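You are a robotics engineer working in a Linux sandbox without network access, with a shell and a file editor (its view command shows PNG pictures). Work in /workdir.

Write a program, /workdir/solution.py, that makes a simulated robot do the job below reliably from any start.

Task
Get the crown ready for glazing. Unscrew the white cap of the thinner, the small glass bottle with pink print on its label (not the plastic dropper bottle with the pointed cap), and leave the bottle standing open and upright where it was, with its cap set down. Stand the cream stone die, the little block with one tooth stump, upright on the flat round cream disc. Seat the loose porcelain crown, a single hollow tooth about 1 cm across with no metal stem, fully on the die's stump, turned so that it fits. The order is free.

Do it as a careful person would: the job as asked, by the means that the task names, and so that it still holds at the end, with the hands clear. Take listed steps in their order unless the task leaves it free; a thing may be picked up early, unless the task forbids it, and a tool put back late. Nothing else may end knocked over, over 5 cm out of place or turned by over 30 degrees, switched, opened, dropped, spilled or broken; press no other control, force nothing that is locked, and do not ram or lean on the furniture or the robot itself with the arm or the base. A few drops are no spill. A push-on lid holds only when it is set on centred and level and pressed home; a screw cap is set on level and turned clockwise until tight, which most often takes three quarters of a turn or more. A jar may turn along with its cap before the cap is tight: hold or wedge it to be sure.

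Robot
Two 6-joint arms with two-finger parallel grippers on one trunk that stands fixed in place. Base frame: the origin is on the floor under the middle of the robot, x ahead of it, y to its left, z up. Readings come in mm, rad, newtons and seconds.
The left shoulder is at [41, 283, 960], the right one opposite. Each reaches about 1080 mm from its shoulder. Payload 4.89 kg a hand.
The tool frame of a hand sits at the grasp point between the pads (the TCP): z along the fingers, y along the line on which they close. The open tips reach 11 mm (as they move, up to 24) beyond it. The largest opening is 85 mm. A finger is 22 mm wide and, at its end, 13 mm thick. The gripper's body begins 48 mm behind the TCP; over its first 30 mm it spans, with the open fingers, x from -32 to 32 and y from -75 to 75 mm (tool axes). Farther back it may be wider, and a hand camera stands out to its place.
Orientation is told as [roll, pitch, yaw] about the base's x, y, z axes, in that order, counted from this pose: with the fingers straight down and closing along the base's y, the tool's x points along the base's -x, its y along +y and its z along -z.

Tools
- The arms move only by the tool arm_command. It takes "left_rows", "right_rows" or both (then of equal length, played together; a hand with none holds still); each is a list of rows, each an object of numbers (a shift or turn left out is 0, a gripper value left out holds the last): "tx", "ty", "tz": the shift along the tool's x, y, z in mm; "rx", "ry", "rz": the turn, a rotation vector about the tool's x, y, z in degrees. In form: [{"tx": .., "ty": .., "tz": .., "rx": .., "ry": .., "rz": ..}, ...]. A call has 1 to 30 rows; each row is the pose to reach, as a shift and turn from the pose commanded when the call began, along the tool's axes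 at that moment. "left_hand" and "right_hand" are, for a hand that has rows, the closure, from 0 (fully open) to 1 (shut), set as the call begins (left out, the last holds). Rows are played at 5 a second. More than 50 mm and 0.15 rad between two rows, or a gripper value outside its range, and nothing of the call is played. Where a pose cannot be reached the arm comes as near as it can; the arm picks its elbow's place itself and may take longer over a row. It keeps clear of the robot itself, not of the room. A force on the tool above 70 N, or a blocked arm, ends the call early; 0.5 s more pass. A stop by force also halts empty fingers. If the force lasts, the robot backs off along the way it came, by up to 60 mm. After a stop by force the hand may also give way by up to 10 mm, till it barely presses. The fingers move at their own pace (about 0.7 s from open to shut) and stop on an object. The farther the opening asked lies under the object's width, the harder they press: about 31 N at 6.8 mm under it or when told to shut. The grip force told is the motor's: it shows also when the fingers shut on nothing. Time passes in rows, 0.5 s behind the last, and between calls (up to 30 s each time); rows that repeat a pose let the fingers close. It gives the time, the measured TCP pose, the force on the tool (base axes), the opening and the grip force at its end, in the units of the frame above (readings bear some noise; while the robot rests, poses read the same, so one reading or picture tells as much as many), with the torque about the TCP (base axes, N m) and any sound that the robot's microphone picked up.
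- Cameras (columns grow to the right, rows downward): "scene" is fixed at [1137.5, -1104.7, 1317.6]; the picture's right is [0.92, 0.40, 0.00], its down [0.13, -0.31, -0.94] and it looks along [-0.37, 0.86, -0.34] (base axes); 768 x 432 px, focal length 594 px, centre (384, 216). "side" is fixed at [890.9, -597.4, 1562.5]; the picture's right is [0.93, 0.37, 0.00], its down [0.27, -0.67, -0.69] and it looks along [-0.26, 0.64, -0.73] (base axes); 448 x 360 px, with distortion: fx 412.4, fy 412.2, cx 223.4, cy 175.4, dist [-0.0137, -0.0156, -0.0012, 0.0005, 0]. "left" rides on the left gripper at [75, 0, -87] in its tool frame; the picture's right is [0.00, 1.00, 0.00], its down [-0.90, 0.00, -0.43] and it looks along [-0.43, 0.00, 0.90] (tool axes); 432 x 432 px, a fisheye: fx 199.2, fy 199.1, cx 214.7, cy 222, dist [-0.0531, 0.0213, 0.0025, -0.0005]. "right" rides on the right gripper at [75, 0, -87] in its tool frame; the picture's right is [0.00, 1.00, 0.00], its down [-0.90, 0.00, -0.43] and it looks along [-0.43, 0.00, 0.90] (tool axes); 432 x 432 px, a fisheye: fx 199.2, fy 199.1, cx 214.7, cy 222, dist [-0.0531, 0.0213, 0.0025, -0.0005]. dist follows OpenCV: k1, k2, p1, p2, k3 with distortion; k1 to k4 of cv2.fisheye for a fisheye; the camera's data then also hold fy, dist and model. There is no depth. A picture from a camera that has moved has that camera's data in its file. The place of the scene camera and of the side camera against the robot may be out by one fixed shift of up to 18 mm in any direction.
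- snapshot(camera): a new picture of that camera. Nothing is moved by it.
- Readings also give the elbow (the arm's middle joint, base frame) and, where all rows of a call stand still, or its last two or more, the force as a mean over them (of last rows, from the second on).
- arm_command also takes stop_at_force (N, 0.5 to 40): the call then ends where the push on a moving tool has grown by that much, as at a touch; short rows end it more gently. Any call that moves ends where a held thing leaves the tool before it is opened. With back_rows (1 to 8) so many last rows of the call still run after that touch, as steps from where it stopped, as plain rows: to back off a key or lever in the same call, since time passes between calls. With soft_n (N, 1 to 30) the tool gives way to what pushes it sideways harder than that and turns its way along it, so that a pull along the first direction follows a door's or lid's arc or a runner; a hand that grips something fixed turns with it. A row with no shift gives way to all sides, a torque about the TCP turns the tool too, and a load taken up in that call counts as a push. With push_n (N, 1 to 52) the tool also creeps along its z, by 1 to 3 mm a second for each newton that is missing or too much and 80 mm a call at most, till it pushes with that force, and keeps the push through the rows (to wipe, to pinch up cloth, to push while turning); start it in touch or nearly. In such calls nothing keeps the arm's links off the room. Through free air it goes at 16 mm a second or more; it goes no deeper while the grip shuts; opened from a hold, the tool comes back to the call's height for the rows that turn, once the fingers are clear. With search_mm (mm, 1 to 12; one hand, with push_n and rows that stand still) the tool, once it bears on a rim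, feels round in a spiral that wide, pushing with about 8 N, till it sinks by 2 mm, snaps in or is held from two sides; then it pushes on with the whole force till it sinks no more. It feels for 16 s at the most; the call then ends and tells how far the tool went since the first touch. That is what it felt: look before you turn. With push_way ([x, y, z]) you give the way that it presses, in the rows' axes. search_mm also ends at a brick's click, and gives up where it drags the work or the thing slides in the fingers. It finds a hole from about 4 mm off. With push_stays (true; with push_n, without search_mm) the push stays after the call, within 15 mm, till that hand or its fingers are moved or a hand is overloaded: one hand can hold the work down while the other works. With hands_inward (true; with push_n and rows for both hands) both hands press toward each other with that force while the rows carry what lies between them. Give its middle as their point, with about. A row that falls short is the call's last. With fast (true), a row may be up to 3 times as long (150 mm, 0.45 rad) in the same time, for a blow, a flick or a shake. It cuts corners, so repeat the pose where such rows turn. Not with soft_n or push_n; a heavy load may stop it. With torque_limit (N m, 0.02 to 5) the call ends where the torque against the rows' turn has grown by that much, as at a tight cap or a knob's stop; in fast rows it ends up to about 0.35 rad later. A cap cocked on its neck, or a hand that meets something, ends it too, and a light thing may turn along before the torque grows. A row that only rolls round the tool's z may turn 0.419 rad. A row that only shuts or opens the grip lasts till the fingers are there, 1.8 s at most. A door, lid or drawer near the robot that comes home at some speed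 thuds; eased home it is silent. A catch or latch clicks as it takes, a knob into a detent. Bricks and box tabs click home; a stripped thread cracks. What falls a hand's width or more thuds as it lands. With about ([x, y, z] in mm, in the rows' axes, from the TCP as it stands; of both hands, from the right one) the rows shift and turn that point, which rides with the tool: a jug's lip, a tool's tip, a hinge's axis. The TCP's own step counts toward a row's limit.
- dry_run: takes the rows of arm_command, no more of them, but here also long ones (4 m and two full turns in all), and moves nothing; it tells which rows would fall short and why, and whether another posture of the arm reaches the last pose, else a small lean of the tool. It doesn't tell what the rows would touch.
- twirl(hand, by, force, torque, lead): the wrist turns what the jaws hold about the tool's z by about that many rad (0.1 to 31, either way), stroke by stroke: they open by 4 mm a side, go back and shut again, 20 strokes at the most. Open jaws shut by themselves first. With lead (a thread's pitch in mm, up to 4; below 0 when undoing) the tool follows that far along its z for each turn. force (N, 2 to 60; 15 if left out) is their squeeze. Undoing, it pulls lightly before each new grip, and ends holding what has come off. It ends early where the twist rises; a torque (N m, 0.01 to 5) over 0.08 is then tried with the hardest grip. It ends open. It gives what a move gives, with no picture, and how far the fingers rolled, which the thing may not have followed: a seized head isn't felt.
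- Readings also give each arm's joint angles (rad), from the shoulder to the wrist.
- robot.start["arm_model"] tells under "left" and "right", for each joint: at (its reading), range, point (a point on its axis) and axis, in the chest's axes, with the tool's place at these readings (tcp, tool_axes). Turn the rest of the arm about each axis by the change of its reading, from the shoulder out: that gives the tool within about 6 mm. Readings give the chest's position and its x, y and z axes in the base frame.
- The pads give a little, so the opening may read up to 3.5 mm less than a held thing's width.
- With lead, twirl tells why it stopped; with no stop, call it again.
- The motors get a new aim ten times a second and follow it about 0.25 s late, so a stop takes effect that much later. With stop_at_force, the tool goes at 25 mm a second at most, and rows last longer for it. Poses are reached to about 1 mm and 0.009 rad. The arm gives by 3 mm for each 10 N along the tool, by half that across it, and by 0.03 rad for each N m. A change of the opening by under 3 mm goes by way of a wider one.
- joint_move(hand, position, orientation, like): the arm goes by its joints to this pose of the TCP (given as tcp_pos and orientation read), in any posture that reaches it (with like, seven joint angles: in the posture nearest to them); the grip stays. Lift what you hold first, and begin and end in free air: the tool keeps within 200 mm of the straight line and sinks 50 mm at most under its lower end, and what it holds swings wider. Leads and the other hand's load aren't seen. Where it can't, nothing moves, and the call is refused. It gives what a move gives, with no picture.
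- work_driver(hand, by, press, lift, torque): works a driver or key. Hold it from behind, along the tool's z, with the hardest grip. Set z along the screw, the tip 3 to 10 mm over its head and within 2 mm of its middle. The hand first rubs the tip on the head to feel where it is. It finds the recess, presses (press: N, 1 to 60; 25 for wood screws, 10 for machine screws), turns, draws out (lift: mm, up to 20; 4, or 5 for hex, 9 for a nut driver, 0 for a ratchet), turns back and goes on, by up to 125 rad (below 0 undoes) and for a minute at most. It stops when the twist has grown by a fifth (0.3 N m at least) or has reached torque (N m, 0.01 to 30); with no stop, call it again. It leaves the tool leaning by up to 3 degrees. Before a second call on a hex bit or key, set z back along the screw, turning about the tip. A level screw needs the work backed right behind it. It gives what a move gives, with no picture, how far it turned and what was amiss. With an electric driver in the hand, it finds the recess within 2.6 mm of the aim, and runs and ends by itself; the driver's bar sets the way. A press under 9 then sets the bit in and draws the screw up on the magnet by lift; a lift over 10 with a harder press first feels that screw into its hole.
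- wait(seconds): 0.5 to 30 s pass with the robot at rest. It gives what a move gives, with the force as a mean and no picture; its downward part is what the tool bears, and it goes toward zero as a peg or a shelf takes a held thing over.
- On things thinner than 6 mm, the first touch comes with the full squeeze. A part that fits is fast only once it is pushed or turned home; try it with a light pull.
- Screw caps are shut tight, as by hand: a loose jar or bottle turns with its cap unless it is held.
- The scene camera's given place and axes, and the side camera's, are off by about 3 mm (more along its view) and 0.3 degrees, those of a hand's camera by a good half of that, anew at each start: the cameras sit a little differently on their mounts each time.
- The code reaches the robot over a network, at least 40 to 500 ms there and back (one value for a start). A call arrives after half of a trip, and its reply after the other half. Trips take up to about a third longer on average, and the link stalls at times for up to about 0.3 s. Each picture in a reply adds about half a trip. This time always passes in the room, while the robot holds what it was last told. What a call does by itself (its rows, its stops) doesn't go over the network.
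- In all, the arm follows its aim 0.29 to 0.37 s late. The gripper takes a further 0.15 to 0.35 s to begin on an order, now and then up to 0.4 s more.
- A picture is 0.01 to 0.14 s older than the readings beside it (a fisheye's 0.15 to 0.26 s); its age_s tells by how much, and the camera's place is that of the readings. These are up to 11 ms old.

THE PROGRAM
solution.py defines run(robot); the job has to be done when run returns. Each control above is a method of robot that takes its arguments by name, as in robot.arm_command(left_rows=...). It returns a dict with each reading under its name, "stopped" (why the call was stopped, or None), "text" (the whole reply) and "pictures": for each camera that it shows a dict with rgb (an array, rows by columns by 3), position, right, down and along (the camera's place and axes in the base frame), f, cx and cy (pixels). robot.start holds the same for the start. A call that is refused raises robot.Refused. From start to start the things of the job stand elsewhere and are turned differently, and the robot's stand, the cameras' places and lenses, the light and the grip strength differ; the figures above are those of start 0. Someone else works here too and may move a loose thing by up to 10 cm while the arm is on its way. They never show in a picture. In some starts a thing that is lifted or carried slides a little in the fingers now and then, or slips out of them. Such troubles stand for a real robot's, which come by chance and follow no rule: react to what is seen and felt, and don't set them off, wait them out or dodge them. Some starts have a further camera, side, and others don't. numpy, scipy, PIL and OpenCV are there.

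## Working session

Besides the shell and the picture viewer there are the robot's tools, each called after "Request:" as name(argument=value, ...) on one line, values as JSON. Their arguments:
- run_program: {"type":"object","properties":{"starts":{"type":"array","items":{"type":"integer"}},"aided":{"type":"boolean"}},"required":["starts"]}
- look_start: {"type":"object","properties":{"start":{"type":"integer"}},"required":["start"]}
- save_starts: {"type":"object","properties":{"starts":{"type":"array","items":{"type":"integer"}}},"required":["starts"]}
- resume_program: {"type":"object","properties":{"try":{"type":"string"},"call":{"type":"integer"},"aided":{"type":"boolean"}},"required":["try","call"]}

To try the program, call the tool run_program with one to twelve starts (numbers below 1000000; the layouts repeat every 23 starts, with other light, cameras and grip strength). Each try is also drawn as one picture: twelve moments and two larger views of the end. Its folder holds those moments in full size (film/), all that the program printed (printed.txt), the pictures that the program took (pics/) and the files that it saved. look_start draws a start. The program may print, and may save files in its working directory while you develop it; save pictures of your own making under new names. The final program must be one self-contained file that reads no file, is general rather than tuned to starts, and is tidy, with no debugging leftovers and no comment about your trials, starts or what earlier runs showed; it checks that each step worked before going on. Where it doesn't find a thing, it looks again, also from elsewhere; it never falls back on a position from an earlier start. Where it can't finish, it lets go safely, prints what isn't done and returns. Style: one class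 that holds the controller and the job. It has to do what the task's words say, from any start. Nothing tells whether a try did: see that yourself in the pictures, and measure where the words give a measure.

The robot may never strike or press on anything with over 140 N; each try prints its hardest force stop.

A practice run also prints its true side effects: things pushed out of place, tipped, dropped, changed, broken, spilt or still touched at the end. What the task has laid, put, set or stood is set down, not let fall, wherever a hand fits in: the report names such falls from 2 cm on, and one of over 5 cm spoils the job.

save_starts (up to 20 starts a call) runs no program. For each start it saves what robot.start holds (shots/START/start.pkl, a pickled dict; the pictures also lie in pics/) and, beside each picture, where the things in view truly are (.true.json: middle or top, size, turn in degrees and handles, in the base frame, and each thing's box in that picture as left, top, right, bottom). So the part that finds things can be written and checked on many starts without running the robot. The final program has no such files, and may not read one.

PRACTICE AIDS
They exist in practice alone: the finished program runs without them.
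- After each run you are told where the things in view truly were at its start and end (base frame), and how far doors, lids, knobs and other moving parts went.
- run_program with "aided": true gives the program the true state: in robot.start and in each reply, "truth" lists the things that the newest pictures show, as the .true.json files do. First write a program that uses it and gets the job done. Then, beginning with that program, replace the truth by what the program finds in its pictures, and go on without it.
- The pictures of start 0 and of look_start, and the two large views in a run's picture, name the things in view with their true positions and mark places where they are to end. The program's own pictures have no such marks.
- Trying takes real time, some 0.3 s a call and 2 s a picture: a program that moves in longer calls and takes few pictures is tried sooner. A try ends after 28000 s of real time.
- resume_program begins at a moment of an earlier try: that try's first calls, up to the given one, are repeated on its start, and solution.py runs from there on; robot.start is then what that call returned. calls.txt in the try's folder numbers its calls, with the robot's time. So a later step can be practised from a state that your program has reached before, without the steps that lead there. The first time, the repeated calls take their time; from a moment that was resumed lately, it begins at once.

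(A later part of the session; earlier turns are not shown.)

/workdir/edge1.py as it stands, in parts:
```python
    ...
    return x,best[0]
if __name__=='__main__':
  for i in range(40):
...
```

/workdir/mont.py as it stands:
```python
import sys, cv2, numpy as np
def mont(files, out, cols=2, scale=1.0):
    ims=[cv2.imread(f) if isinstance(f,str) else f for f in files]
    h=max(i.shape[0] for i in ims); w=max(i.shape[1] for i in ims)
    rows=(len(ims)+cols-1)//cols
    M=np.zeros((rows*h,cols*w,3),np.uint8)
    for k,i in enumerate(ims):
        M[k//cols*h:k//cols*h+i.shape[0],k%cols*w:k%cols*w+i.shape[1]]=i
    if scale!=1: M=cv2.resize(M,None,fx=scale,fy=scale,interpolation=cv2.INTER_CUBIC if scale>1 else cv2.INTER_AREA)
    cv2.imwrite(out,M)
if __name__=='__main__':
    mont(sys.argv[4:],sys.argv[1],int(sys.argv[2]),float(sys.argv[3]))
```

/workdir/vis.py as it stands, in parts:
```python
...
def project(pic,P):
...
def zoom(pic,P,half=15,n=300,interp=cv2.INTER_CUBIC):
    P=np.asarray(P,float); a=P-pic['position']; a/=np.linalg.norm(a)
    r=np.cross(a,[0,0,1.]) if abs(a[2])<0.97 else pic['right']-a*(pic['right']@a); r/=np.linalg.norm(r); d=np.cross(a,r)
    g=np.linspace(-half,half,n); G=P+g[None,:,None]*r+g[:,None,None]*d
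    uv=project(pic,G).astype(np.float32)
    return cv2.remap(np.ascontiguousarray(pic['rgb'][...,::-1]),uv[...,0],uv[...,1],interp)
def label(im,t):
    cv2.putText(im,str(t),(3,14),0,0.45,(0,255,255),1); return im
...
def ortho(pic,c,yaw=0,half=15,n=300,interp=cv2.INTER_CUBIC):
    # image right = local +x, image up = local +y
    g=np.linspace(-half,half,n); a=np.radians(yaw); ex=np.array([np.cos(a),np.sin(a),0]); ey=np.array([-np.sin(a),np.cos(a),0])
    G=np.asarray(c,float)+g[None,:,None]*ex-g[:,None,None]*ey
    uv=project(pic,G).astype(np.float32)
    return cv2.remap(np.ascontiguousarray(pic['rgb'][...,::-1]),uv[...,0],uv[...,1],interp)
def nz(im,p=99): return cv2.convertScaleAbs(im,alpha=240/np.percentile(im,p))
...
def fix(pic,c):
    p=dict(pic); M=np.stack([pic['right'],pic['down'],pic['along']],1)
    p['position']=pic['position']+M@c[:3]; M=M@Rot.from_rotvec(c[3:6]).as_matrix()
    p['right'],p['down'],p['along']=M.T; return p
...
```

View /workdir/v/s0.png

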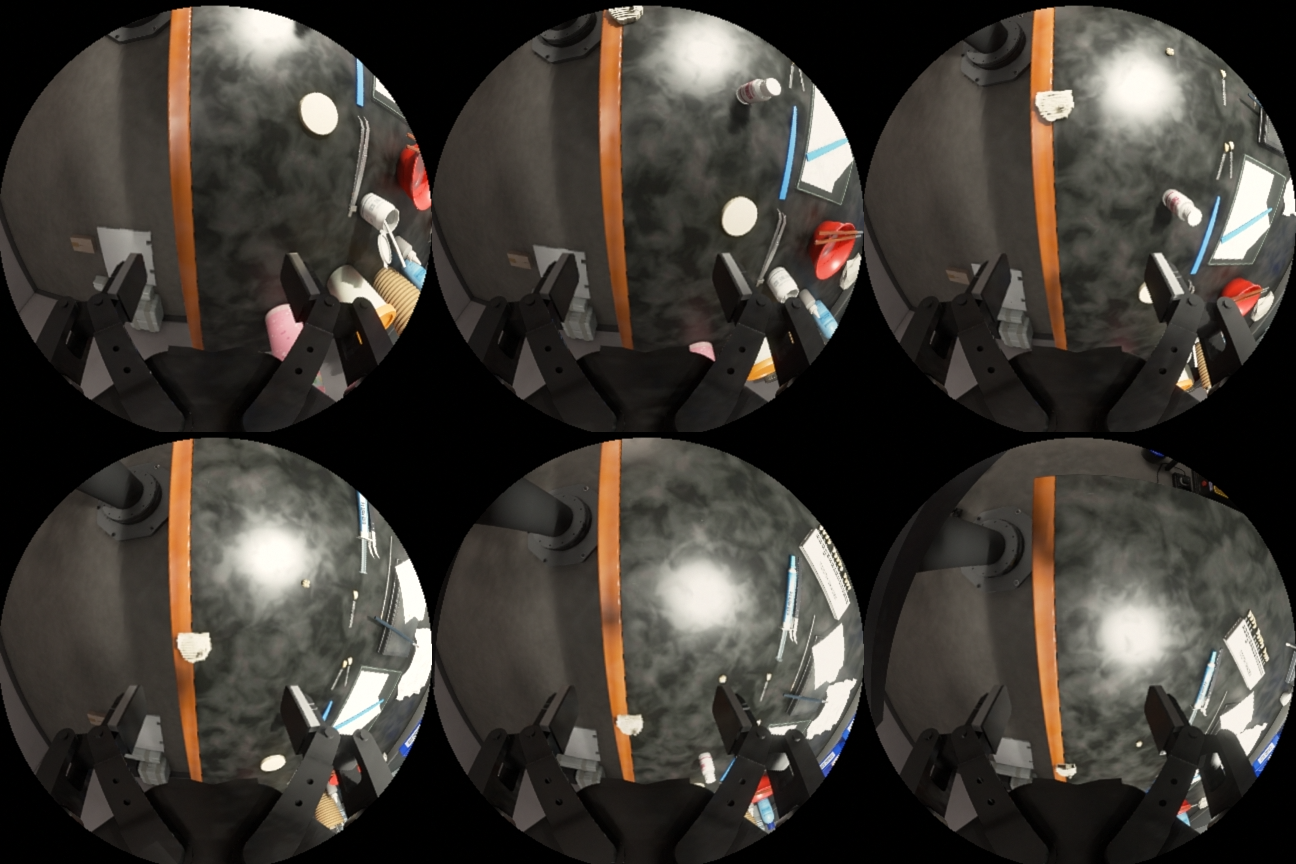

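```bash
cd /workdir; cat > s2.py <<'EOF'
from vis import *
import sys
def gmask(pic):
    m=np.zeros(pic['rgb'].shape[:2],np.uint8); cv2.circle(m,(216,216),205,1,-1)
    cv2.fillPoly(m,[np.array([(0,270),(85,280),(125,245),(150,250),(150,340),(280,340),(275,250),(305,245),(345,280),(432,270),(432,432),(0,432)])],0)
    return m
def bench(L):
    inl,edge,top=L[0]['edge']; a=np.radians(inl); V=np.array([np.cos(a),np.sin(a),0]); U=np.array([V[1],-V[0],0])
    u=np.arange(50,1150,1.); v=np.arange(400,-60,-1.)
    return u,v,U,V,edge
out=[]
for n in sys.argv[1:]:
    L=pickle.load(open(f'runs/010_start{n}/log.pkl','rb'))
    u,v,U,V,edge=bench(L)
    G=u[None,:,None]*U+(edge+v)[:,None,None]*V+[0,0,766]
    S=[]
    for l in L[1:7]:
        p=l['pic']; uv=project(p,G).astype(np.float32)
        im=cv2.remap(p['rgb'],uv[...,0],uv[...,1],cv2.INTER_LINEAR).astype(np.float32)
        ok=cv2.remap(gmask(p),uv[...,0],uv[...,1],cv2.INTER_NEAREST)>0
        d=G-p['position']; ok&=np.hypot(d[...,0],d[...,1])<1.5*-d[...,2]
        im[~ok]=np.nan; S.append(im)
    S=np.array(S)
    import warnings; warnings.simplefilter('ignore')
    out.append(np.nan_to_num(np.nanmin(S,0)).astype(np.uint8)[...,::-1]); out.append(np.nan_to_num(np.nanmedian(S,0)).astype(np.uint8)[...,::-1])
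mont(out,'v/a.png',2,0.72)
EOF
python s2.py 0 22 19 27
```

```text
(no output)
```

View /workdir/v/a.png

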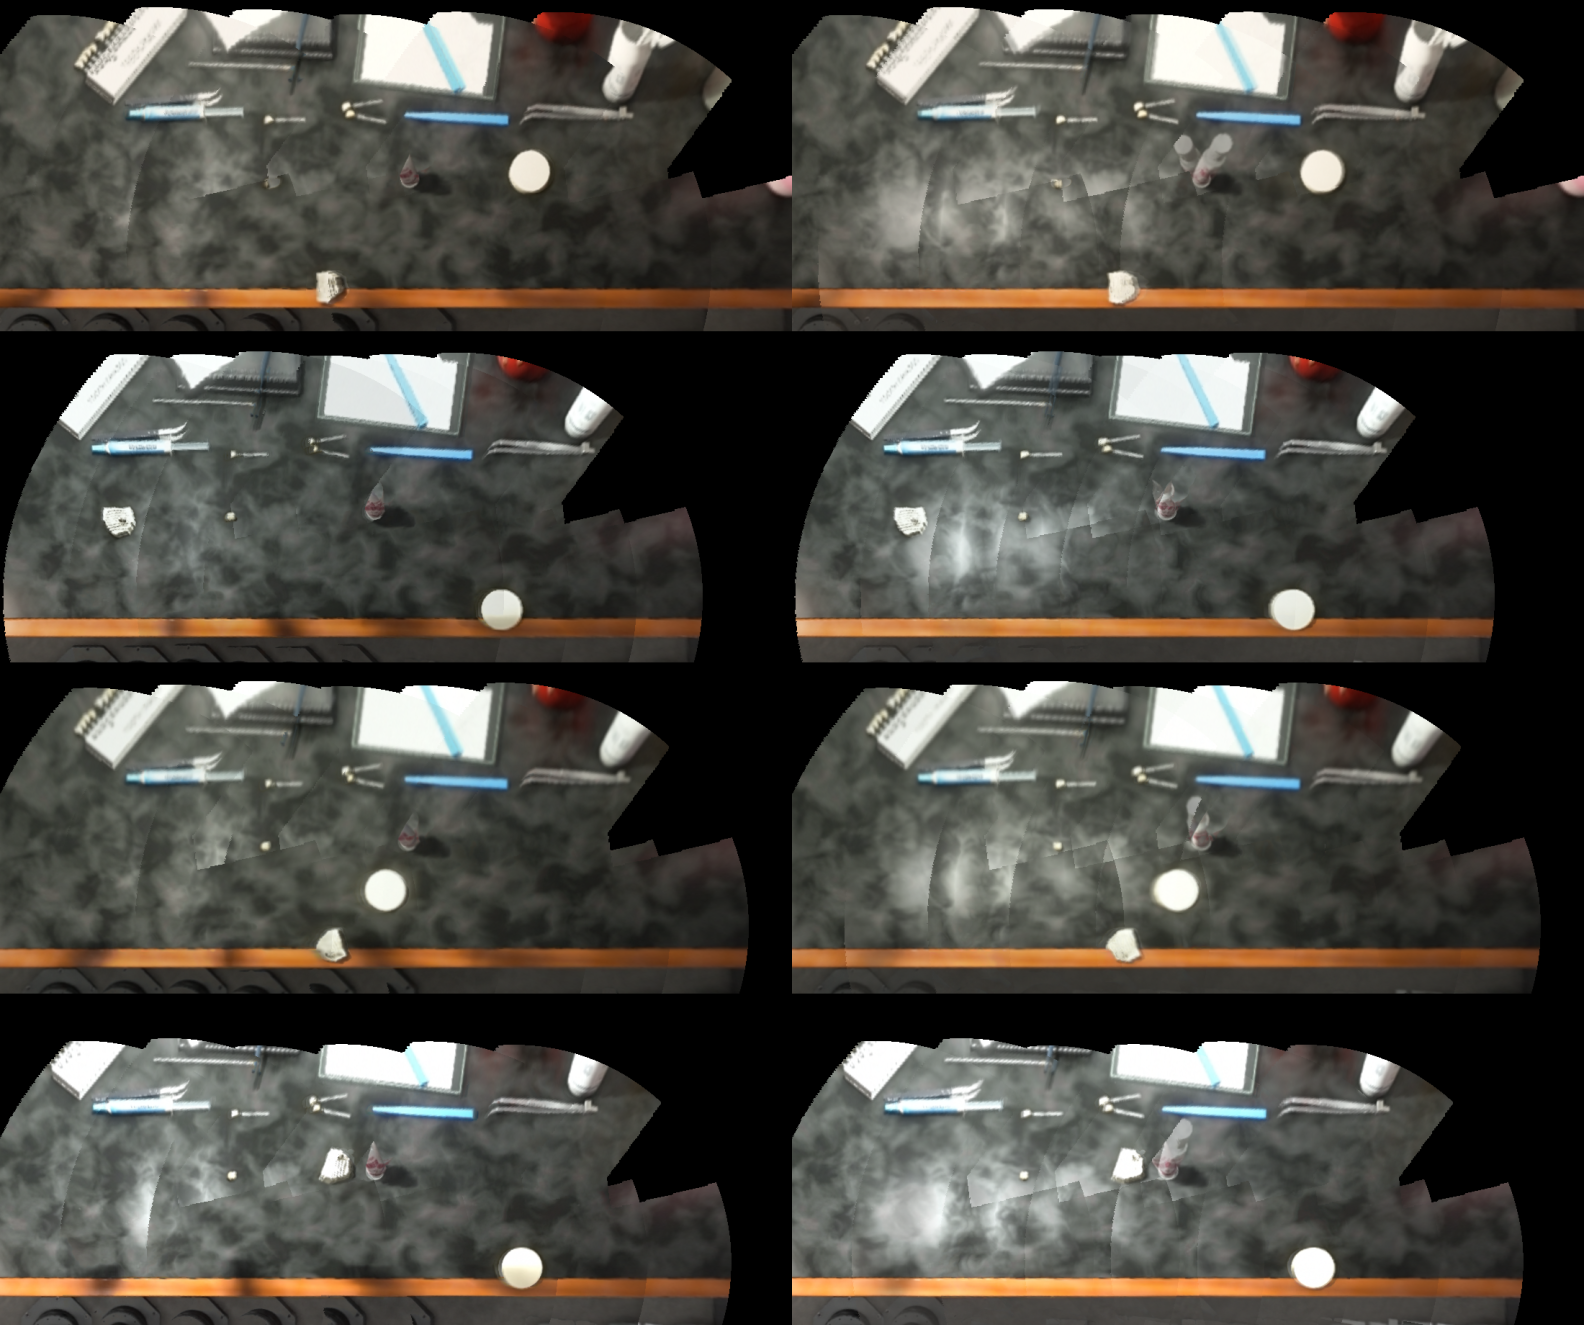

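```bash
cd /workdir; cat > s3.py <<'EOF'
from vis import *
ims=[]
for n in (0,1,2,4,6,9,12,13,19,22,27,33):
    L=pickle.load(open(f'runs/010_start{n}/log.pkl','rb'))
    T={}
    for l in L[1:]:
        for t in l['read']['truth']: T[t['name']]=t
    b=np.array(T['thinner bottle']['centre'])
    P=sorted([l['pic'] for l in L[1:7]],key=lambda p:np.linalg.norm(p['position']-b))[:2]
    for p in P: ims.append(label(zoom(p,b,45,180),n))
mont(ims,'v/a.png',8)
L=pickle.load(open('runs/005_start14/log.pkl','rb')); c=np.load('c005.npy')
mont([ortho(fix(l['pic'],c),[635,-7,772],-32,28,336) for l in L[1:12:2]]+[ortho(fix(l['pic'],c),[635,-7,772],-32,28,336) for l in L[12:21:5]],'v/b.png',4)
EOF
python s3.py
```

```text
(no output)
```

View /workdir/v/a.png

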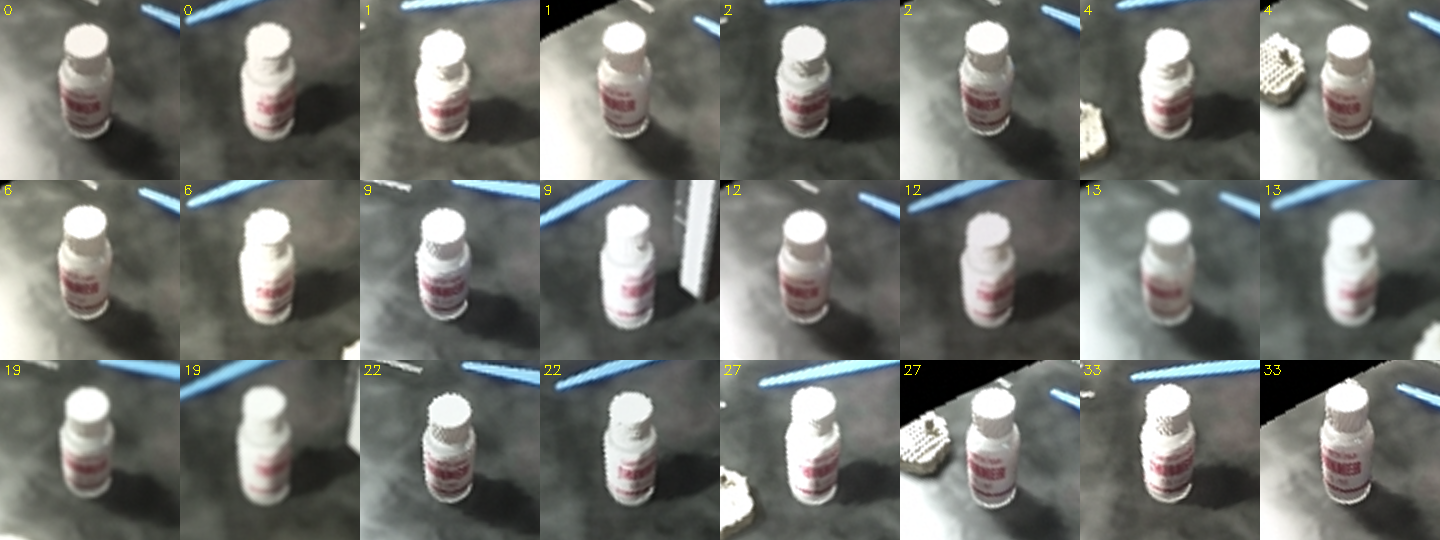

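View /workdir/v/b.png

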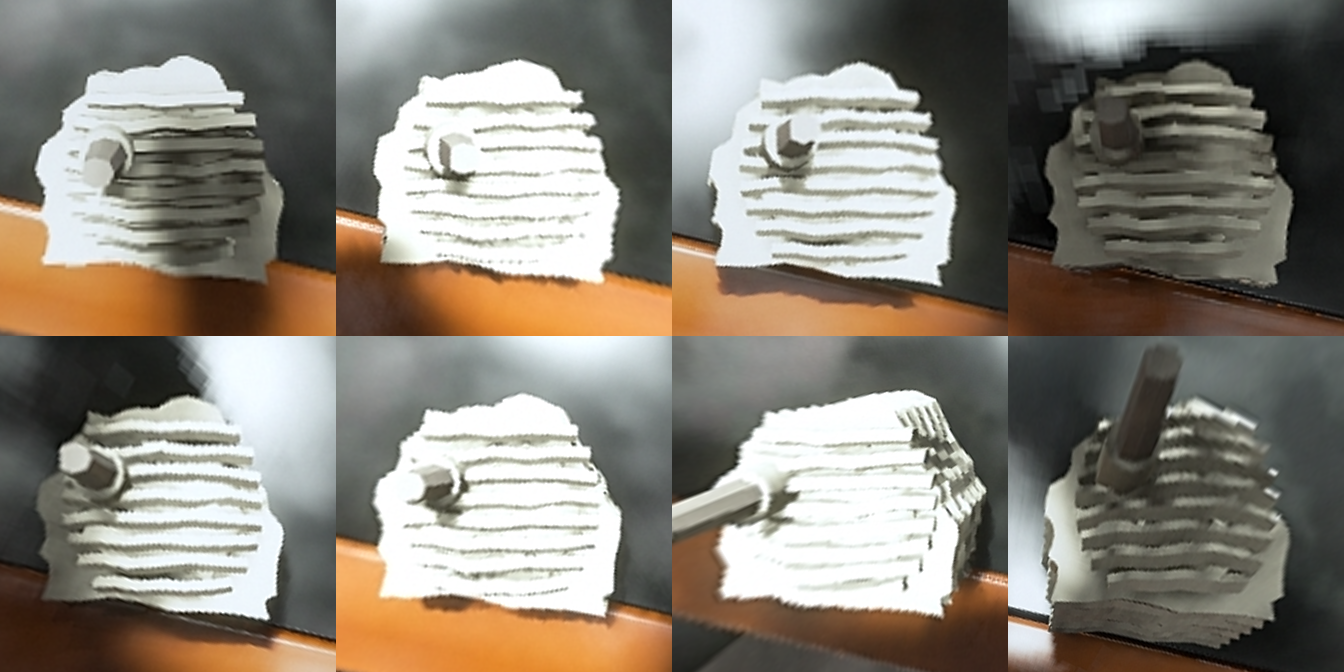

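```bash
cd /workdir; cat > s4.py <<'EOF'
from vis import *
L=pickle.load(open('runs/006_start14/log.pkl','rb'))
print([(i,l['tag'],l['cam']) for i,l in enumerate(L)])
ims=[]
for i,l in enumerate(L):
    if l['cam']!='right' or i==0: continue
    T=[t for t in l['read']['truth'] if t['name']=='porcelain crown']
    if not T: continue
    c=np.array(T[0]['centre']); d=l['pic']['position']-c
    ims.append(label(nz(zoom(l['pic'],c,12,216)),f"{i} {np.linalg.norm(d):.0f} e{np.degrees(np.arcsin(d[2]/np.linalg.norm(d))):.0f} a{np.degrees(np.arctan2(d[1],d[0]))+45:.0f}"))
mont(ims[:24],'v/a.png',6)
EOF
python s4.py
```

```text
[(0, 'over', 'right'), (1, 'crown -105 25', 'right'), (2, 'crown -75 25', 'right'), (3, 'crown -45 25', 'right'), (4, 'crown -15 25', 'right'), (5, 'crown 15 25', 'right'), (6, 'crown 45 25', 'right'), (7, 'crown 75 25', 'right'), (8, 'crown 105 25', 'right'), (9, 'crown 135 25', 'right'), (10, 'crown 165 25', 'right'), (11, 'crown 165 45', 'right'), (12, 'crown 135 45', 'right'), (13, 'crown 105 45', 'right'), (14, 'crown 75 45', 'right'), (15, 'crown 45 45', 'right'), (16, 'crown 15 45', 'right'), (17, 'crown -15 45', 'right'), (18, 'pre', 'right'), (19, 'pre2', 'right'), (20, 'held', 'right'), (21, 'held up', 'right'), (22, 'held up2', 'right'), (23, 'under 90 0', 'left'), (24, 'under 55 0', 'left'), (25, 'under 40 0', 'left'), (26, 'under 40 15', 'left'), (27, 'under 40 -15', 'left'), (28, '', 'scene'), (29, '', 'side')]
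```

View /workdir/v/a.png

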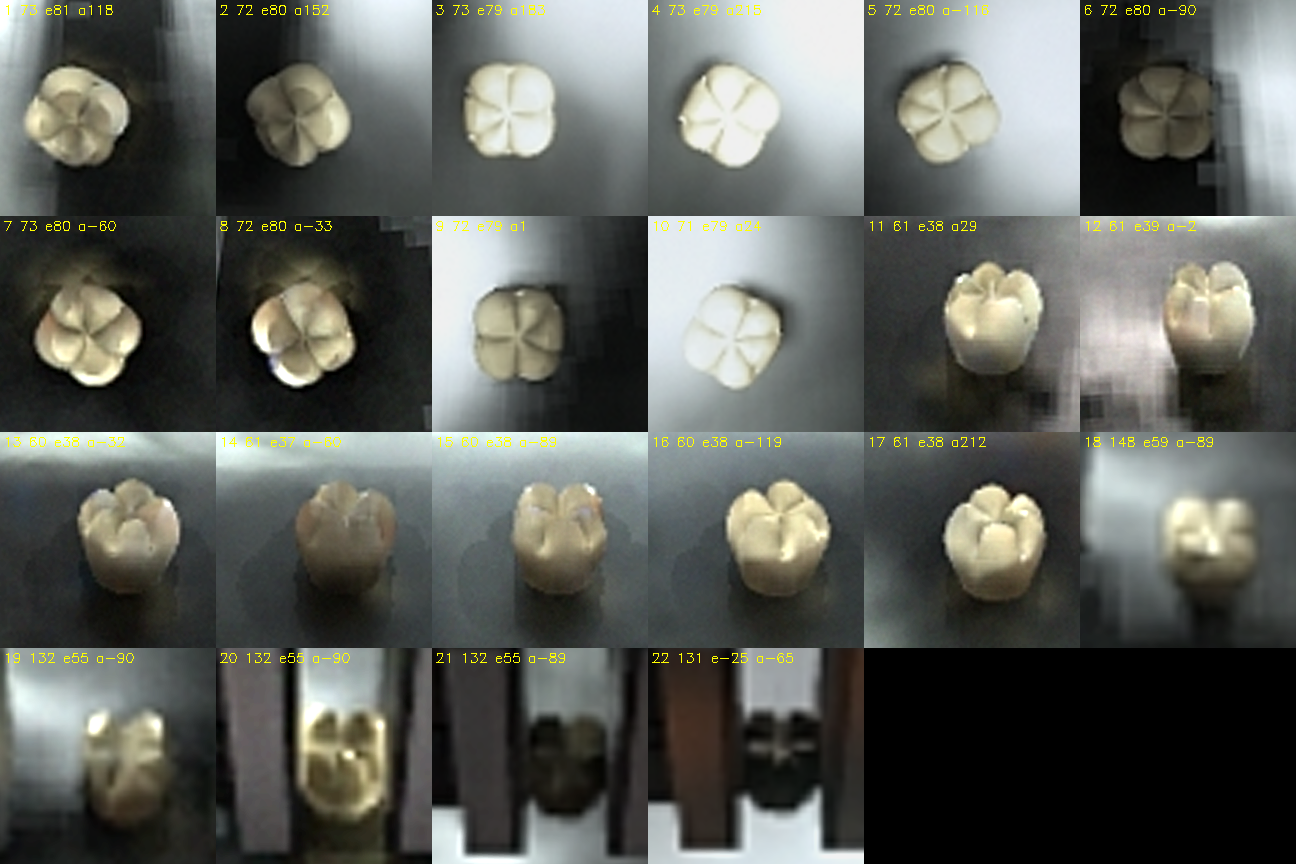

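```bash
cd /workdir; cat > m1.py <<'EOF'
import cv2, numpy as np, pickle, time
from vis import project, ortho, nz, label, mont, fix
DIE_OUTLINE=[(-20.8,-16),(-10,-15.7),(-5,-16.3),(1,-17.7),(8,-18.2),(16.5,-19),(16.5,-16),(18.5,-15),(18.5,-10),(19.5,-4.5),(16.7,-1),(16,4.5),(14.5,9),(12.8,13),(10,13.3),(7,17),(2.5,18.3),(-2,16.3),(-6,16),(-10,15),(-13,15.5),(-13.5,13),(-17,9.5),(-18,5.5),(-21.5,2.5),(-22,-1),(-21,-5.5),(-21.5,-8),(-20,-11)]
def heading(yaw): return np.stack([np.cos(np.radians(yaw)),np.sin(np.radians(yaw))],-1)
def turn(yaw): return np.array([heading(yaw),heading(yaw+90)])
RING=heading(np.arange(0,360,10.))
def resample(poly,n):
    p=np.array(poly+poly[:1],float); s=np.r_[0,np.cumsum(np.linalg.norm(np.diff(p,axis=0),axis=1))]
    t=np.linspace(0,s[-1],n,endpoint=False); return np.stack([np.interp(t,s,p[:,i]) for i in(0,1)],1)
SH={'die':(resample(DIE_OUTLINE,72),[(0,.93),(12,1)],12),
    'disc':(28*RING,[(0,1),(8,1)],8),
    'bottle':(12.5*RING,[(3,1),(10,1),(17,1),(24,1),(31,1),(38,1),(44,1),(66.5,.76)],50),
    'crown':(5.0*RING/(abs(RING)**3).sum(1,keepdims=True)**(1/3),[(0,.72),(3,.9),(6.5,1),(9,.75)],7)}
FISS=[90,0,180,-60,-120]
def marks(kind,pose,eye,top):
    rim,layers,level=SH[kind]
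    yaw=pose[2] if kind in('die','crown') else np.degrees(np.arctan2(*(eye[:2]-pose[:2])[::-1]))
    rim=rim@turn(yaw); n=(np.roll(rim,-1,0)-np.roll(rim,1,0))[:,::-1]*[1,-1]; n/=np.linalg.norm(n,axis=1,keepdims=True)
    def flat(p,h): return eye[:2]-pose[:2]+(pose[:2]+p-eye[:2])*(eye[2]-top-level)/(eye[2]-top-h)
    P=np.array([flat(rim*s,h) for h,s in layers]); sup=(P*n).sum(-1); k=sup>sup.max(0)-(0.3 if kind=='bottle' else 1e-6)
    P,N=P[k],np.broadcast_to(n,P.shape)[k]; g=np.zeros(len(P),bool)
    if kind=='crown':
        a=np.repeat(FISS,5)+yaw; r=np.tile(np.linspace(1.4,3.6,5),5)[:,None]
        P=np.r_[P,flat(heading(a)*r,8.3)]; N=np.r_[N,heading(a+90)]; g=np.r_[g,np.ones(25,bool)]
    return P,N,g
def resp(i,m,o,g):
    c=i-o
    return np.where(g,np.tanh((i+o-2*m)/0.15),np.tanh(np.maximum(c,-0.7*c)/0.3))
def match(pic,kind,guess,top,reach,yaws,dbg=False):
    rim,layers,level=SH[kind]; eye=pic['position']; c=np.r_[guess[:2],top+level]
    cell=0.6*np.linalg.norm(eye-c)/pic['f']; R=int(reach/cell)+1
    M=[marks(kind,np.r_[guess[:2],y],eye,top) for y in yaws]
    half=int(max(abs(m[0]).max() for m in M)/cell)+R+12
    g=np.arange(-half,half+1)*cell; G=c+np.stack(np.meshgrid(g,g,0,indexing='ij'),-1)[:,:,0]
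    uv=project(pic,G).astype(np.float32)
    L=np.log(cv2.remap(pic['rgb'][...,1:].mean(2).astype(np.float32),uv,None,cv2.INTER_CUBIC).clip(0)+15)
    L=cv2.GaussianBlur(L,(0,0),0.8)-cv2.GaussianBlur(L,(0,0),8)
    W=np.lib.stride_tricks.sliding_window_view(L,(2*R+1,2*R+1))
    S=[]
    for P,N,gr in M:
        pr=[W[tuple(np.round(P/cell+d*N).astype(int).T+half-R)] for d in(-2.5,0,2.5)]
        S.append(resp(*pr,gr[:,None,None]).mean(0))
    S=np.array(S); k,i,j=np.unravel_index(S.argmax(),S.shape)
    pose=np.array([guess[0]+(i-R)*cell,guess[1]+(j-R)*cell,yaws[k]]); grow=0
    s=np.arange(-5,5.1,.5)
    for it in range(4):
        P,N,gr=marks(kind,pose,eye,top)
        def smp(d):
            q=((P+pose[:2]-c[:2])/cell+half)[:,None]+N[:,None]*(s+d+np.where(gr,0,grow/cell)[:,None])[...,None]
            return cv2.remap(L,q[...,::-1].astype(np.float32),None,cv2.INTER_LINEAR)
        i_,m_,o_=smp(-1.5),smp(0),smp(1.5); cc=i_-o_
        r=np.where(gr[:,None],smp(-2.5)+smp(2.5)-2*m_,np.maximum(cc,-.7*cc)).clip(1e-6)
        b=(r*np.exp(-s**2/18)).argmax(1); pk=r[np.arange(len(r)),b]
        w=(r-0.6*pk[:,None]).clip(0)*(abs(s-s[b][:,None])<=3); d=(w*s).sum(1)/w.sum(1)
        wt=np.tanh(pk/0.15)/np.hypot(1,d/1.2)
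        J=np.c_[N,(P[:,0]*N[:,1]-P[:,1]*N[:,0])*np.pi/180,~gr]
        x=np.linalg.lstsq(np.r_[J*wt[:,None],np.diag([0,0,.01,.7])],np.r_[d*cell*wt,0,0,0,-.7*grow],rcond=None)[0]
        pose+=x[:3]; grow+=x[3]
    out=dict(pose=pose,score=S.max(),grow=grow,byyaw=S.max((1,2)),d=d*cell,wt=wt,P=P,N=N,rms=np.sqrt(np.average((d*cell)**2,weights=wt)))
    if dbg:
        im=cv2.remap(np.ascontiguousarray(pic['rgb'][...,::-1]),uv,None,cv2.INTER_CUBIC); z=240/len(im); im=nz(cv2.resize(im,(240,240),interpolation=cv2.INTER_CUBIC))
        for p in ((P+pose[:2]-c[:2])/cell+half+.5)*z: cv2.circle(im,(int(p[1]),int(p[0])),1,(0,0,255),-1)
        out['im']=label(im,f"{S.max():.2f} {pose[2]:.0f}")
    return out
def lever(pic,X):
    M=np.array([pic['right'],pic['down'],pic['along']]); d=X-pic['position']
    D=np.r_[M,np.cross(M,d)].T
    return D[:2]-np.outer(d[:2]/d[2],D[2])
def solve(pics,ms,z):
    A=np.array([lever(p,np.r_[m[:2],z]) for p,m in zip(pics,ms)]); m=np.array(ms)[:,:2]
    th=np.linalg.lstsq(np.r_[(A-A.mean(0)).reshape(-1,6)/.15,np.diag(1/np.array([1.5,1.5,2.5,.003,.003,.003]))],np.r_[-(m-m.mean(0)).ravel()/.15,np.zeros(6)],rcond=None)[0]
    X=m+A@th; return X,th
if __name__=='__main__':
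    np.set_printoptions(precision=2,suppress=True,linewidth=160); ims=[]
    for run,kind,sl,t,z in(('005_start14','die',slice(1,12),(635,-7),772),('006_start14','crown',slice(1,11),(700,106),767)):
        L=pickle.load(open(f'runs/{run}/log.pkl','rb'))[sl]; ms=[]
        for l in L:
            t0=time.time(); o=match(l['pic'],kind,np.array(t,float),760,7,np.arange(-180,180,6. if kind=='die' else 10.),True); ms.append(o['pose']); ims.append(o['im'])
            y=np.arange(-180,180,360/len(o['byyaw'])); alt=o['byyaw'][abs((y-o['pose'][2]+180)%360-180)>30].max()
            print(kind,o['pose'],round(o['score'],2),'alt',round(alt,2),'grow',round(o['grow'],2),'rms',round(o['rms'],2),round(time.time()-t0,2))
        X,th=solve([l['pic'] for l in L],ms,z); print(X.mean(0),X.std(0),th*[1,1,1,1e3,1e3,1e3])
    mont(ims,'v/a.png',6)
EOF
python m1.py
```

```text
die [632.16  -6.06 -31.37] 0.77 alt 0.47 grow 0.17 rms 0.25 0.43
die [632.35  -7.42 -31.47] 0.79 alt 0.47 grow 0.08 rms 0.3 0.32
die [632.98  -8.97 -31.66] 0.82 alt 0.45 grow 0.07 rms 0.26 0.34
die [633.83  -9.53 -31.74] 0.82 alt 0.48 grow 0.07 rms 0.24 0.27
die [635.65 -10.22 -31.7 ] 0.78 alt 0.45 grow 0.04 rms 0.2 0.25
die [636.9   -9.27 -32.  ] 0.81 alt 0.55 grow 0.09 rms 0.24 0.28
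die [637.75  -8.13 -31.99] 0.82 alt 0.62 grow 0.19 rms 0.26 0.29
die [637.43  -6.8  -31.35] 0.71 alt 0.56 grow -0.06 rms 0.36 0.3
die [636.95  -5.01 -31.5 ] 0.77 alt 0.49 grow 0.07 rms 0.24 0.29
die [635.71  -4.33 -31.34] 0.66 alt 0.45 grow 0.06 rms 0.26 0.33
die [634.56  -3.94 -31.56] 0.77 alt 0.43 grow 0.01 rms 0.28 0.35
[634.93  -7.04] [0.18 0.19] [ 2.67 -1.41  1.41  0.42  0.75  0.41]
crown [696.61 106.1  -44.6 ] 0.81 alt 0.69 grow 0.1 rms 0.12 0.2
crown [697.46 104.65 -41.49] 0.82 alt 0.71 grow 0.07 rms 0.21 0.16
crown [697.82 103.57 -43.05] 0.81 alt 0.61 grow -0.05 rms 0.13 0.2
crown [699.96 102.97 -43.51] 0.68 alt 0.53 grow -0.09 rms 0.14 0.18
crown [701.17 103.5  -42.68] 0.67 alt 0.55 grow -0.16 rms 0.16 0.18
crown [702.07 104.72 -43.17] 0.84 alt 0.64 grow 0.07 rms 0.19 0.16
crown [702.38 106.4  -43.46] 0.85 alt 0.71 grow 0.2 rms 0.14 0.15
crown [701.98 107.59 -43.42] 0.87 alt 0.7 grow 0.18 rms 0.18 0.16
crown [701.11 108.4  -43.86] 0.74 alt 0.63 grow -0.02 rms 0.14 0.15
crown [699.57 108.88 -41.79] 0.59 alt 0.42 grow -0.07 rms 0.13 0.14
[699.61 106.05] [0.2  0.14] [ 2.66 -0.87 -0.15  0.34  0.76  0.59]
```

View /workdir/v/a.png

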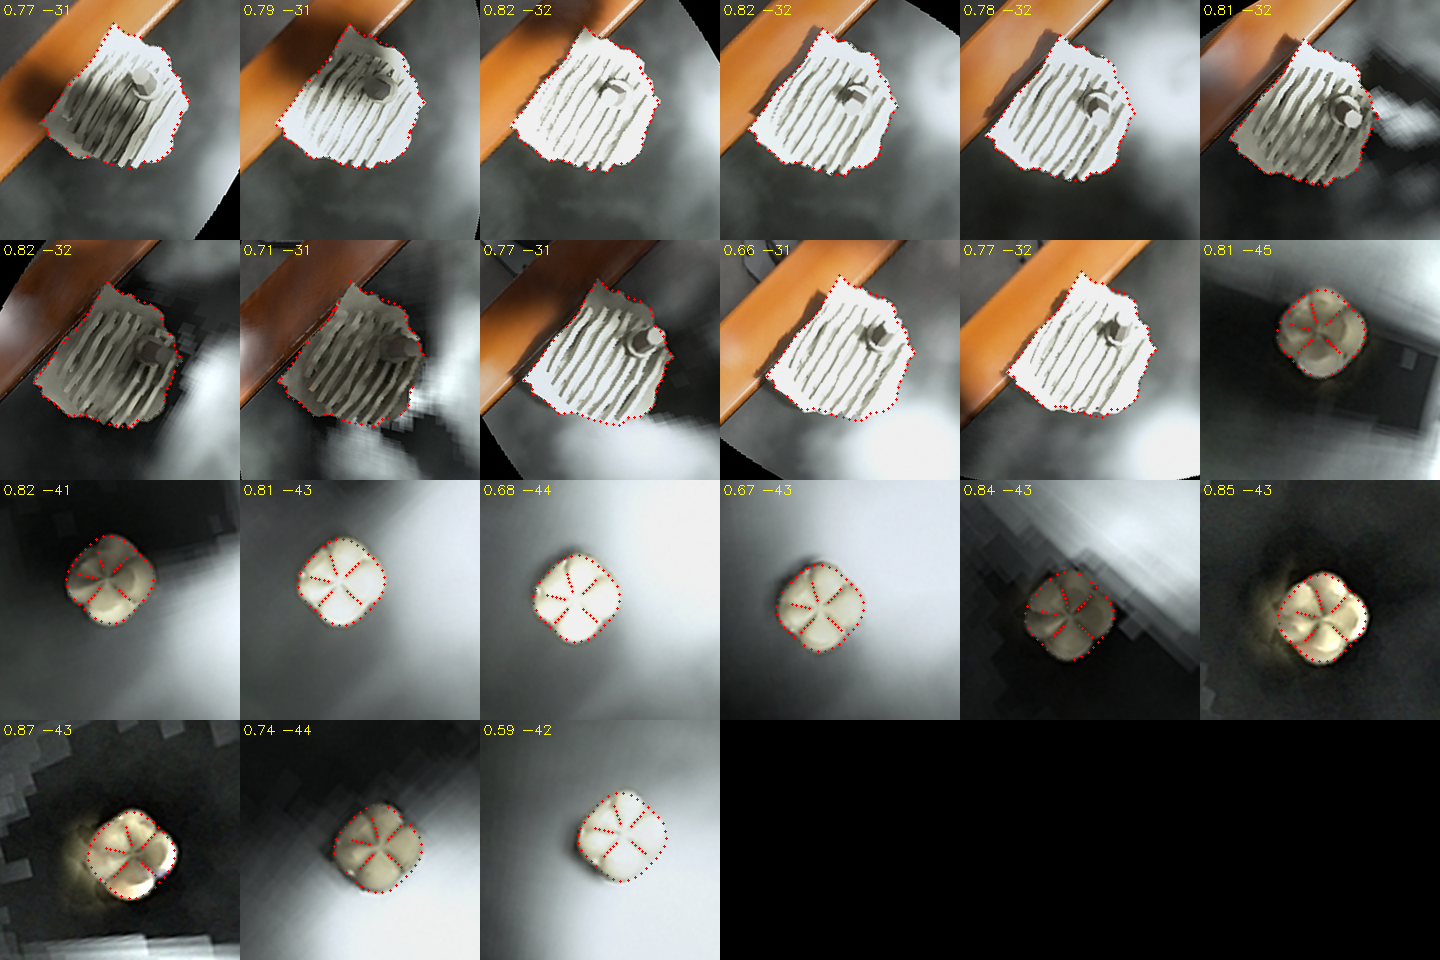

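```bash
cd /workdir; cat > m2.py <<'EOF'
from m1 import *
import sys
from s2mask import gmask
def seen(pic,G):
    uv=project(pic,G).astype(np.float32); d=G-pic['position']
    return (cv2.remap(gmask(pic),uv,None,cv2.INTER_NEAREST)>0)&(np.hypot(d[...,0],d[...,1])<1.6*-d[...,2]),uv
BL={'crown':(6,3,10),'die':(12,12,30),'disc':(8,23,36),'bottle':(66,6,17)}
def cands(pics,kind,inl,edge,top,n=6):
    h,ri,ro=BL[kind]; cell=1.0 if kind=='crown' else 2.0
    u=np.arange(0,1150,cell); v=np.arange(-60,330,cell)
    G=np.dstack([u[:,None,None]*heading(inl-90)+(edge+v)[None,:,None]*heading(inl),np.full((len(u),len(v)),top+h)])
    S=[];W=[]
    for p in pics:
        ok,uv=seen(p,G)
        L=np.log(cv2.remap(p['rgb'][...,1:].mean(2).astype(np.float32),uv,None,cv2.INTER_LINEAR)+15)
        L=cv2.GaussianBlur(L,(0,0),max(ri/5,1)/cell)
        def ring(r,n): return np.array([np.roll(L,tuple(np.round(o*r/cell).astype(int)),(0,1)) for o in heading(np.arange(n)*360/n)])
        inner=np.minimum(L,np.median(ring(ri,8),0)); out=ring(ro,24)
        c=np.tanh((inner-out)/0.6); s=(c.mean(0)+np.sort(c,0)[1 if kind=='crown' else 6])/2
        ok=cv2.erode(ok.astype(np.uint8),np.ones((int(2*ro/cell),)*2))
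        S.append(cv2.dilate(s.astype(np.float32),np.ones((5,5) if kind=='crown' else (3,3)))); W.append(ok)
    S=np.array(S);W=np.array(W); T=(S*W).sum(0)/(W.sum(0)+0.5); out=[]
    for _ in range(n):
        i,j=np.unravel_index(T.argmax(),T.shape); out.append((G[i,j,:2],T[i,j])); T=np.where(np.linalg.norm(G-G[i,j],axis=-1)<ro*1.2,-1,T)
    return out
NM={'crown':'porcelain crown','die':'stone die','disc':'flat firing disc','bottle':'thinner bottle'}
if __name__=='__main__':
  np.set_printoptions(precision=1,suppress=True,linewidth=160)
  for kind in sys.argv[1:]:
    for n in (0,1,2,4,6,9,12,13,19,22,27,33):
        L=pickle.load(open(f'runs/010_start{n}/log.pkl','rb')); inl,edge,_=L[0]['edge']; pics=[l['pic'] for l in L[1:7]]
        T={t['name']:t for l in L[1:] for t in l['read']['truth']}; t=T[NM[kind]]
        t0=time.time(); C=cands(pics,kind,inl,edge,760,4); s=f'{kind} {n} {time.time()-t0:.1f}s '
        for c,sc in C:
            P=sorted([p for p in pics if seen(p,np.r_[c,770][None,None])[0].all()],key=lambda p:np.linalg.norm(p['position'][:2]-c))[:2]
            O=[match(p,kind,c,760,8,np.arange(-180,180,10.) if kind=='die' else [0.]) for p in P]
            e=np.linalg.norm(c-t['centre'][:2])
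            s+=f"| {'*' if e<15 else ''}{sc:.2f} {[round(float(o['score']),2) for o in O]} "
            if e<15: s+=f"{np.mean([o['pose'][:2] for o in O],0)-t['centre'][:2]} "+(str(np.array([o['pose'][2]-t['yaw'] for o in O])) if kind=='die' else '')
        print(s,f'{time.time()-t0:.1f}')
EOF
sed -n '/^def gmask/,/return m/p' s2.py | cat <(echo 'import numpy as np,cv2') - > s2mask.py; python m2.py crown die disc bottle
```

```text
crown 0 2.7s | 0.69 [0.53, 0.66] | 0.50 [0.64, 0.65] | 0.45 [0.5, 0.61] | *0.43 [0.46, 0.52] [-3.7 -3.5]  2.8
crown 1 2.5s | 0.67 [0.52, 0.46] | 0.61 [0.64, 0.5] | 0.48 [0.62, 0.53] | 0.42 [0.51, 0.55]  2.6
crown 2 2.5s | 0.76 [0.6, 0.54] | 0.58 [0.66, 0.63] | *0.53 [0.41, 0.52] [0.2 1.8] | 0.46 [0.47, 0.48]  2.6
crown 4 2.4s | 0.67 [0.54, 0.51] | 0.61 [0.61, 0.64] | 0.50 [0.72, 0.57] | 0.45 [0.59, 0.55]  2.5
crown 6 2.4s | 0.67 [0.54, 0.56] | 0.58 [0.62, 0.52] | 0.48 [0.57, 0.66] | 0.47 [0.52, 0.53]  2.5
crown 9 2.4s | 0.68 [0.53, 0.48] | *0.50 [0.49, 0.45] [ 0.2 -2.7] | 0.47 [0.68] | 0.46 [0.63, 0.67]  2.5
crown 12 2.1s | 0.66 [0.51, 0.58] | 0.58 [0.59, 0.42] | 0.47 [0.59, 0.67] | *0.43 [0.45, 0.4] [-2.1 -5.3]  2.2
crown 13 1.9s | 0.59 [0.49, 0.49] | 0.58 [0.51, 0.43] | 0.39 [0.53, 0.61] | *0.39 [0.4, 0.44] [-4.3 -7.4]  2.0
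crown 19 2.5s | 0.71 [0.49, 0.52] | 0.63 [0.52, 0.5] | *0.54 [0.41, 0.37] [-2.5 -3.6] | 0.45 [0.63, 0.66]  2.6
crown 22 2.0s | 0.74 [0.49, 0.54] | 0.68 [0.61, 0.5] | 0.52 [0.58, 0.73] | 0.49 [0.55, 0.53]  2.1
crown 27 2.2s | 0.65 [0.51, 0.54] | *0.51 [0.42, 0.5] [ 0.4 -6.3] | 0.45 [0.54, 0.72] | 0.43 [0.57, 0.51]  2.3
crown 33 2.1s | 0.71 [0.55, 0.51] | *0.62 [0.49, 0.53] [-0.3 -1.4] | 0.54 [0.8, 0.69] | 0.49 [0.5]  2.2
die 0 0.5s | *0.77 [0.88, 0.78] [-3.9 -0.1] [ -0.1 228.7]| 0.65 [0.54, 0.51] | 0.60 [0.27, 0.29] | 0.57 [0.55, 0.59]  0.7
die 1 0.4s | 0.58 [0.39, 0.44] | 0.55 [0.2, 0.21] | *0.54 [0.57, 0.66] [-1.4  0.9] [ 0.2 -0.1]| 0.51 [0.53, 0.49]  0.6
die 2 0.3s | 0.71 [0.46, 0.5] | *0.61 [0.82, 0.73] [0.4 3.6] [1.2 0.6]| 0.59 [0.57, 0.58] | 0.54 [0.44, 0.47]  0.5
die 4 0.3s | 0.72 [0.45, 0.52] | *0.68 [0.86, 0.85] [0.4 2.3] [ 1.2 -2.4]| 0.56 [0.54, 0.56] | 0.53 [0.59, 0.64]  0.5
die 6 0.4s | *0.69 [0.89, 0.86] [-2.8  0.6] [-0.2 -0.4]| 0.59 [0.46, 0.46] | 0.58 [0.25, 0.26] | 0.55 [0.55, 0.5]  0.6
die 9 0.4s | *0.73 [0.81, 0.76] [-3.3 -1.4] [ 0.7 -0.4]| 0.63 [0.43, 0.48] | 0.54 [0.54, 0.54] | 0.54 [0.6]  0.6
die 12 0.4s | 0.60 [0.26, 0.27] | *0.54 [0.86, 0.82] [-1.7  0.4] [0.9 6.6]| 0.53 [0.59, 0.65] | 0.52 [0.54]  0.6
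die 13 0.5s | *0.72 [0.79, 0.8] [-1.8 -1.2] [-1.1 -1.1]| 0.65 [0.46, 0.53] | 0.55 [0.19, 0.19] | 0.51 [0.55, 0.62]  0.7
die 19 0.4s | *0.80 [0.91, 0.89] [1.3 3.8] [0.6 0.1]| 0.56 [0.43, 0.44] | 0.56 [0.5, 0.54] | 0.56 [0.4, 0.45]  0.6
die 22 0.5s | 0.76 [0.47, 0.53] | 0.64 [0.51, 0.51] | *0.64 [0.83, 0.92] [-1.4 -1.5] [-0.2  0.3]| 0.58 [0.59, 0.57]  0.7
die 27 0.5s | 0.71 [0.41, 0.47] | 0.53 [0.58] | 0.50 [0.49, 0.47] | *0.49 [0.7, 0.78] [-0.4 -1.5] [ 1.1 -1.1] 0.8
die 33 0.5s | 0.69 [0.46, 0.52] | *0.65 [0.6, 0.88] [0.  1.6] [ 0.  -0.6]| 0.51 [0.53, 0.52] | 0.50 [0.56, 0.34]  0.7
disc 0 0.3s | *0.73 [0.98, 0.98] [0.8 1.5] | 0.58 [0.31, 0.31] | 0.57 [0.5, 0.52] | 0.54 [0.62, 0.64]  0.4
disc 1 0.3s | *0.66 [0.92, 0.88] [-2.8  2.2] | 0.44 [0.31, 0.34] | 0.39 [0.11, 0.15] | 0.33 [0.46, 0.42]  0.4
disc 2 0.4s | *0.81 [0.99, 0.98] [-0.6  1.4] | 0.63 [0.34, 0.34] | 0.52 [0.46, 0.45] | 0.45 [0.56]  0.4
disc 4 0.4s | *0.78 [0.97, 0.99] [0.4 0.8] | 0.55 [0.61, 0.66] | 0.55 [0.33, 0.33] | 0.43 [0.49, 0.44]  0.5
disc 6 0.4s | *0.68 [0.99, 0.73] [-2.5  2. ] | 0.53 [0.6, 0.63] | 0.52 [0.32, 0.31] | 0.42 [0.16, 0.17]  0.5
disc 9 0.5s | *0.75 [0.88, 0.98] [-2.8  0.3] | 0.56 [0.52] | 0.48 [0.54, 0.49] | 0.46 [0.43, 0.32]  0.6
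disc 12 0.4s | *0.55 [0.96, 0.46] [-2.4  0.6] | 0.52 [0.56] | 0.47 [0.31, 0.33] | 0.44 [0.14, 0.16]  0.4
disc 13 0.3s | *0.75 [0.97, 0.93] [-2.  -0.2] | 0.51 [0.56, 0.61] | 0.49 [0.25, 0.28] | 0.42 [0.41, 0.47]  0.4
disc 19 0.4s | *0.65 [0.58, 0.95] [0.7 2.7] | 0.56 [0.45, 0.45] | 0.56 [0.33, 0.41] | 0.53 [0.54]  0.5
disc 22 0.4s | *0.79 [0.99, 0.99] [-1.2  0.2] | 0.51 [0.35, 0.48] | 0.46 [0.62] | 0.34 [0.48, 0.45]  0.5
disc 27 0.4s | *0.76 [0.97, 0.99] [ 0.5 -1.3] | 0.44 [0.56] | 0.33 [0.15] | 0.33 [0.46, 0.4]  0.5
disc 33 0.4s | *0.74 [0.99, 0.99] [-0.6 -0.6] | 0.42 [0.3, 0.39] | 0.41 [0.43, 0.32] | 0.40 [0.45, 0.42]  0.5
bottle 0 0.4s | *0.68 [0.84, 0.84] [1.3 2.5] | 0.57 [0.42, 0.53] | 0.56 [0.35, 0.38] | 0.53 [0.43, 0.53]  0.5
bottle 1 0.4s | 0.60 [0.32, 0.44] | 0.56 [0.43, 0.41] | 0.53 [0.36, 0.33] | *0.52 [0.83, 0.78] [-1.6  3.2]  0.5
bottle 2 0.3s | *0.70 [0.89, 0.84] [0.4 4.2] | 0.63 [0.31, 0.45] | 0.58 [0.37, 0.36] | 0.56 [0.43, 0.36]  0.4
bottle 4 0.4s | *0.66 [0.9, 0.82] [0.2 1.6] | 0.62 [0.32, 0.54] | 0.57 [0.36, 0.37] | 0.56 [0.41, 0.48]  0.5
bottle 6 0.4s | *0.63 [0.8, 0.84] [-1.   1.9] | 0.56 [0.48, 0.5] | 0.54 [0.35, 0.41] | 0.51 [0.35, 0.45]  0.5
bottle 9 0.4s | 0.60 [0.37, 0.45] | *0.56 [0.87, 0.8] [-1.4  1.8] | 0.55 [0.36, 0.39] | 0.47 [0.34, 0.39]  0.5
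bottle 12 0.4s | *0.66 [0.8, 0.91] [-2.7 -0.3] | 0.56 [0.44, 0.48] | 0.55 [0.35, 0.41] | 0.52 [0.34, 0.41]  0.5
bottle 13 0.4s | *0.62 [0.82, 0.78] [-1.3 -0.9] | 0.55 [0.45, 0.5] | 0.53 [0.33, 0.37] | 0.52 [0.32, 0.38]  0.5
bottle 19 0.4s | *0.69 [0.83, 0.89] [-0.3  2.2] | 0.62 [0.34, 0.43] | 0.54 [0.44, 0.39] | 0.54 [0.36, 0.32]  0.5
bottle 22 0.3s | *0.69 [0.93, 0.97] [-1.7 -1.4] | 0.61 [0.33, 0.44] | 0.56 [0.4, 0.44] | 0.54 [0.35, 0.39]  0.4
bottle 27 0.4s | 0.53 [0.44, 0.23] | 0.53 [0.37, 0.38] | 0.49 [0.24] | 0.47 [0.26, 0.45]  0.5
bottle 33 0.4s | 0.61 [0.32, 0.43] | 0.54 [0.43, 0.38] | 0.54 [0.39, 0.4] | *0.52 [0.89, 0.79] [-0.5  1.3]  0.4
```

```bash
cd /workdir; cat > s5.py <<'EOF'
from m2 import *
ims=[]
for n in (0,1,4,6,12,13,22):
    L=pickle.load(open(f'runs/010_start{n}/log.pkl','rb')); inl,edge,_=L[0]['edge']; pics=[l['pic'] for l in L[1:7]]
    T={t['name']:t for l in L[1:] for t in l['read']['truth']}; t=np.array(T['porcelain crown']['centre'])
    P=sorted([p for p in pics if seen(p,t[None,None])[0].all()],key=lambda p:np.linalg.norm(p['position']-t))
    row=[label(ortho(p,t,-45,25,150),n) for p in P[:4]]; row+=[row[0]*0]*(4-len(row))
    for c,sc in cands(pics,'crown',inl,edge,760,5):
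        p=min(pics,key=lambda p:np.linalg.norm(p['position'][:2]-c)); row.append(label(ortho(p,np.r_[c,765],-45,25,150),f'{sc:.2f} v{c@heading(45)-edge:.0f}'))
    ims+=row
mont(ims,'v/a.png',9)
EOF
python s5.py
```

```text
(no output)
```

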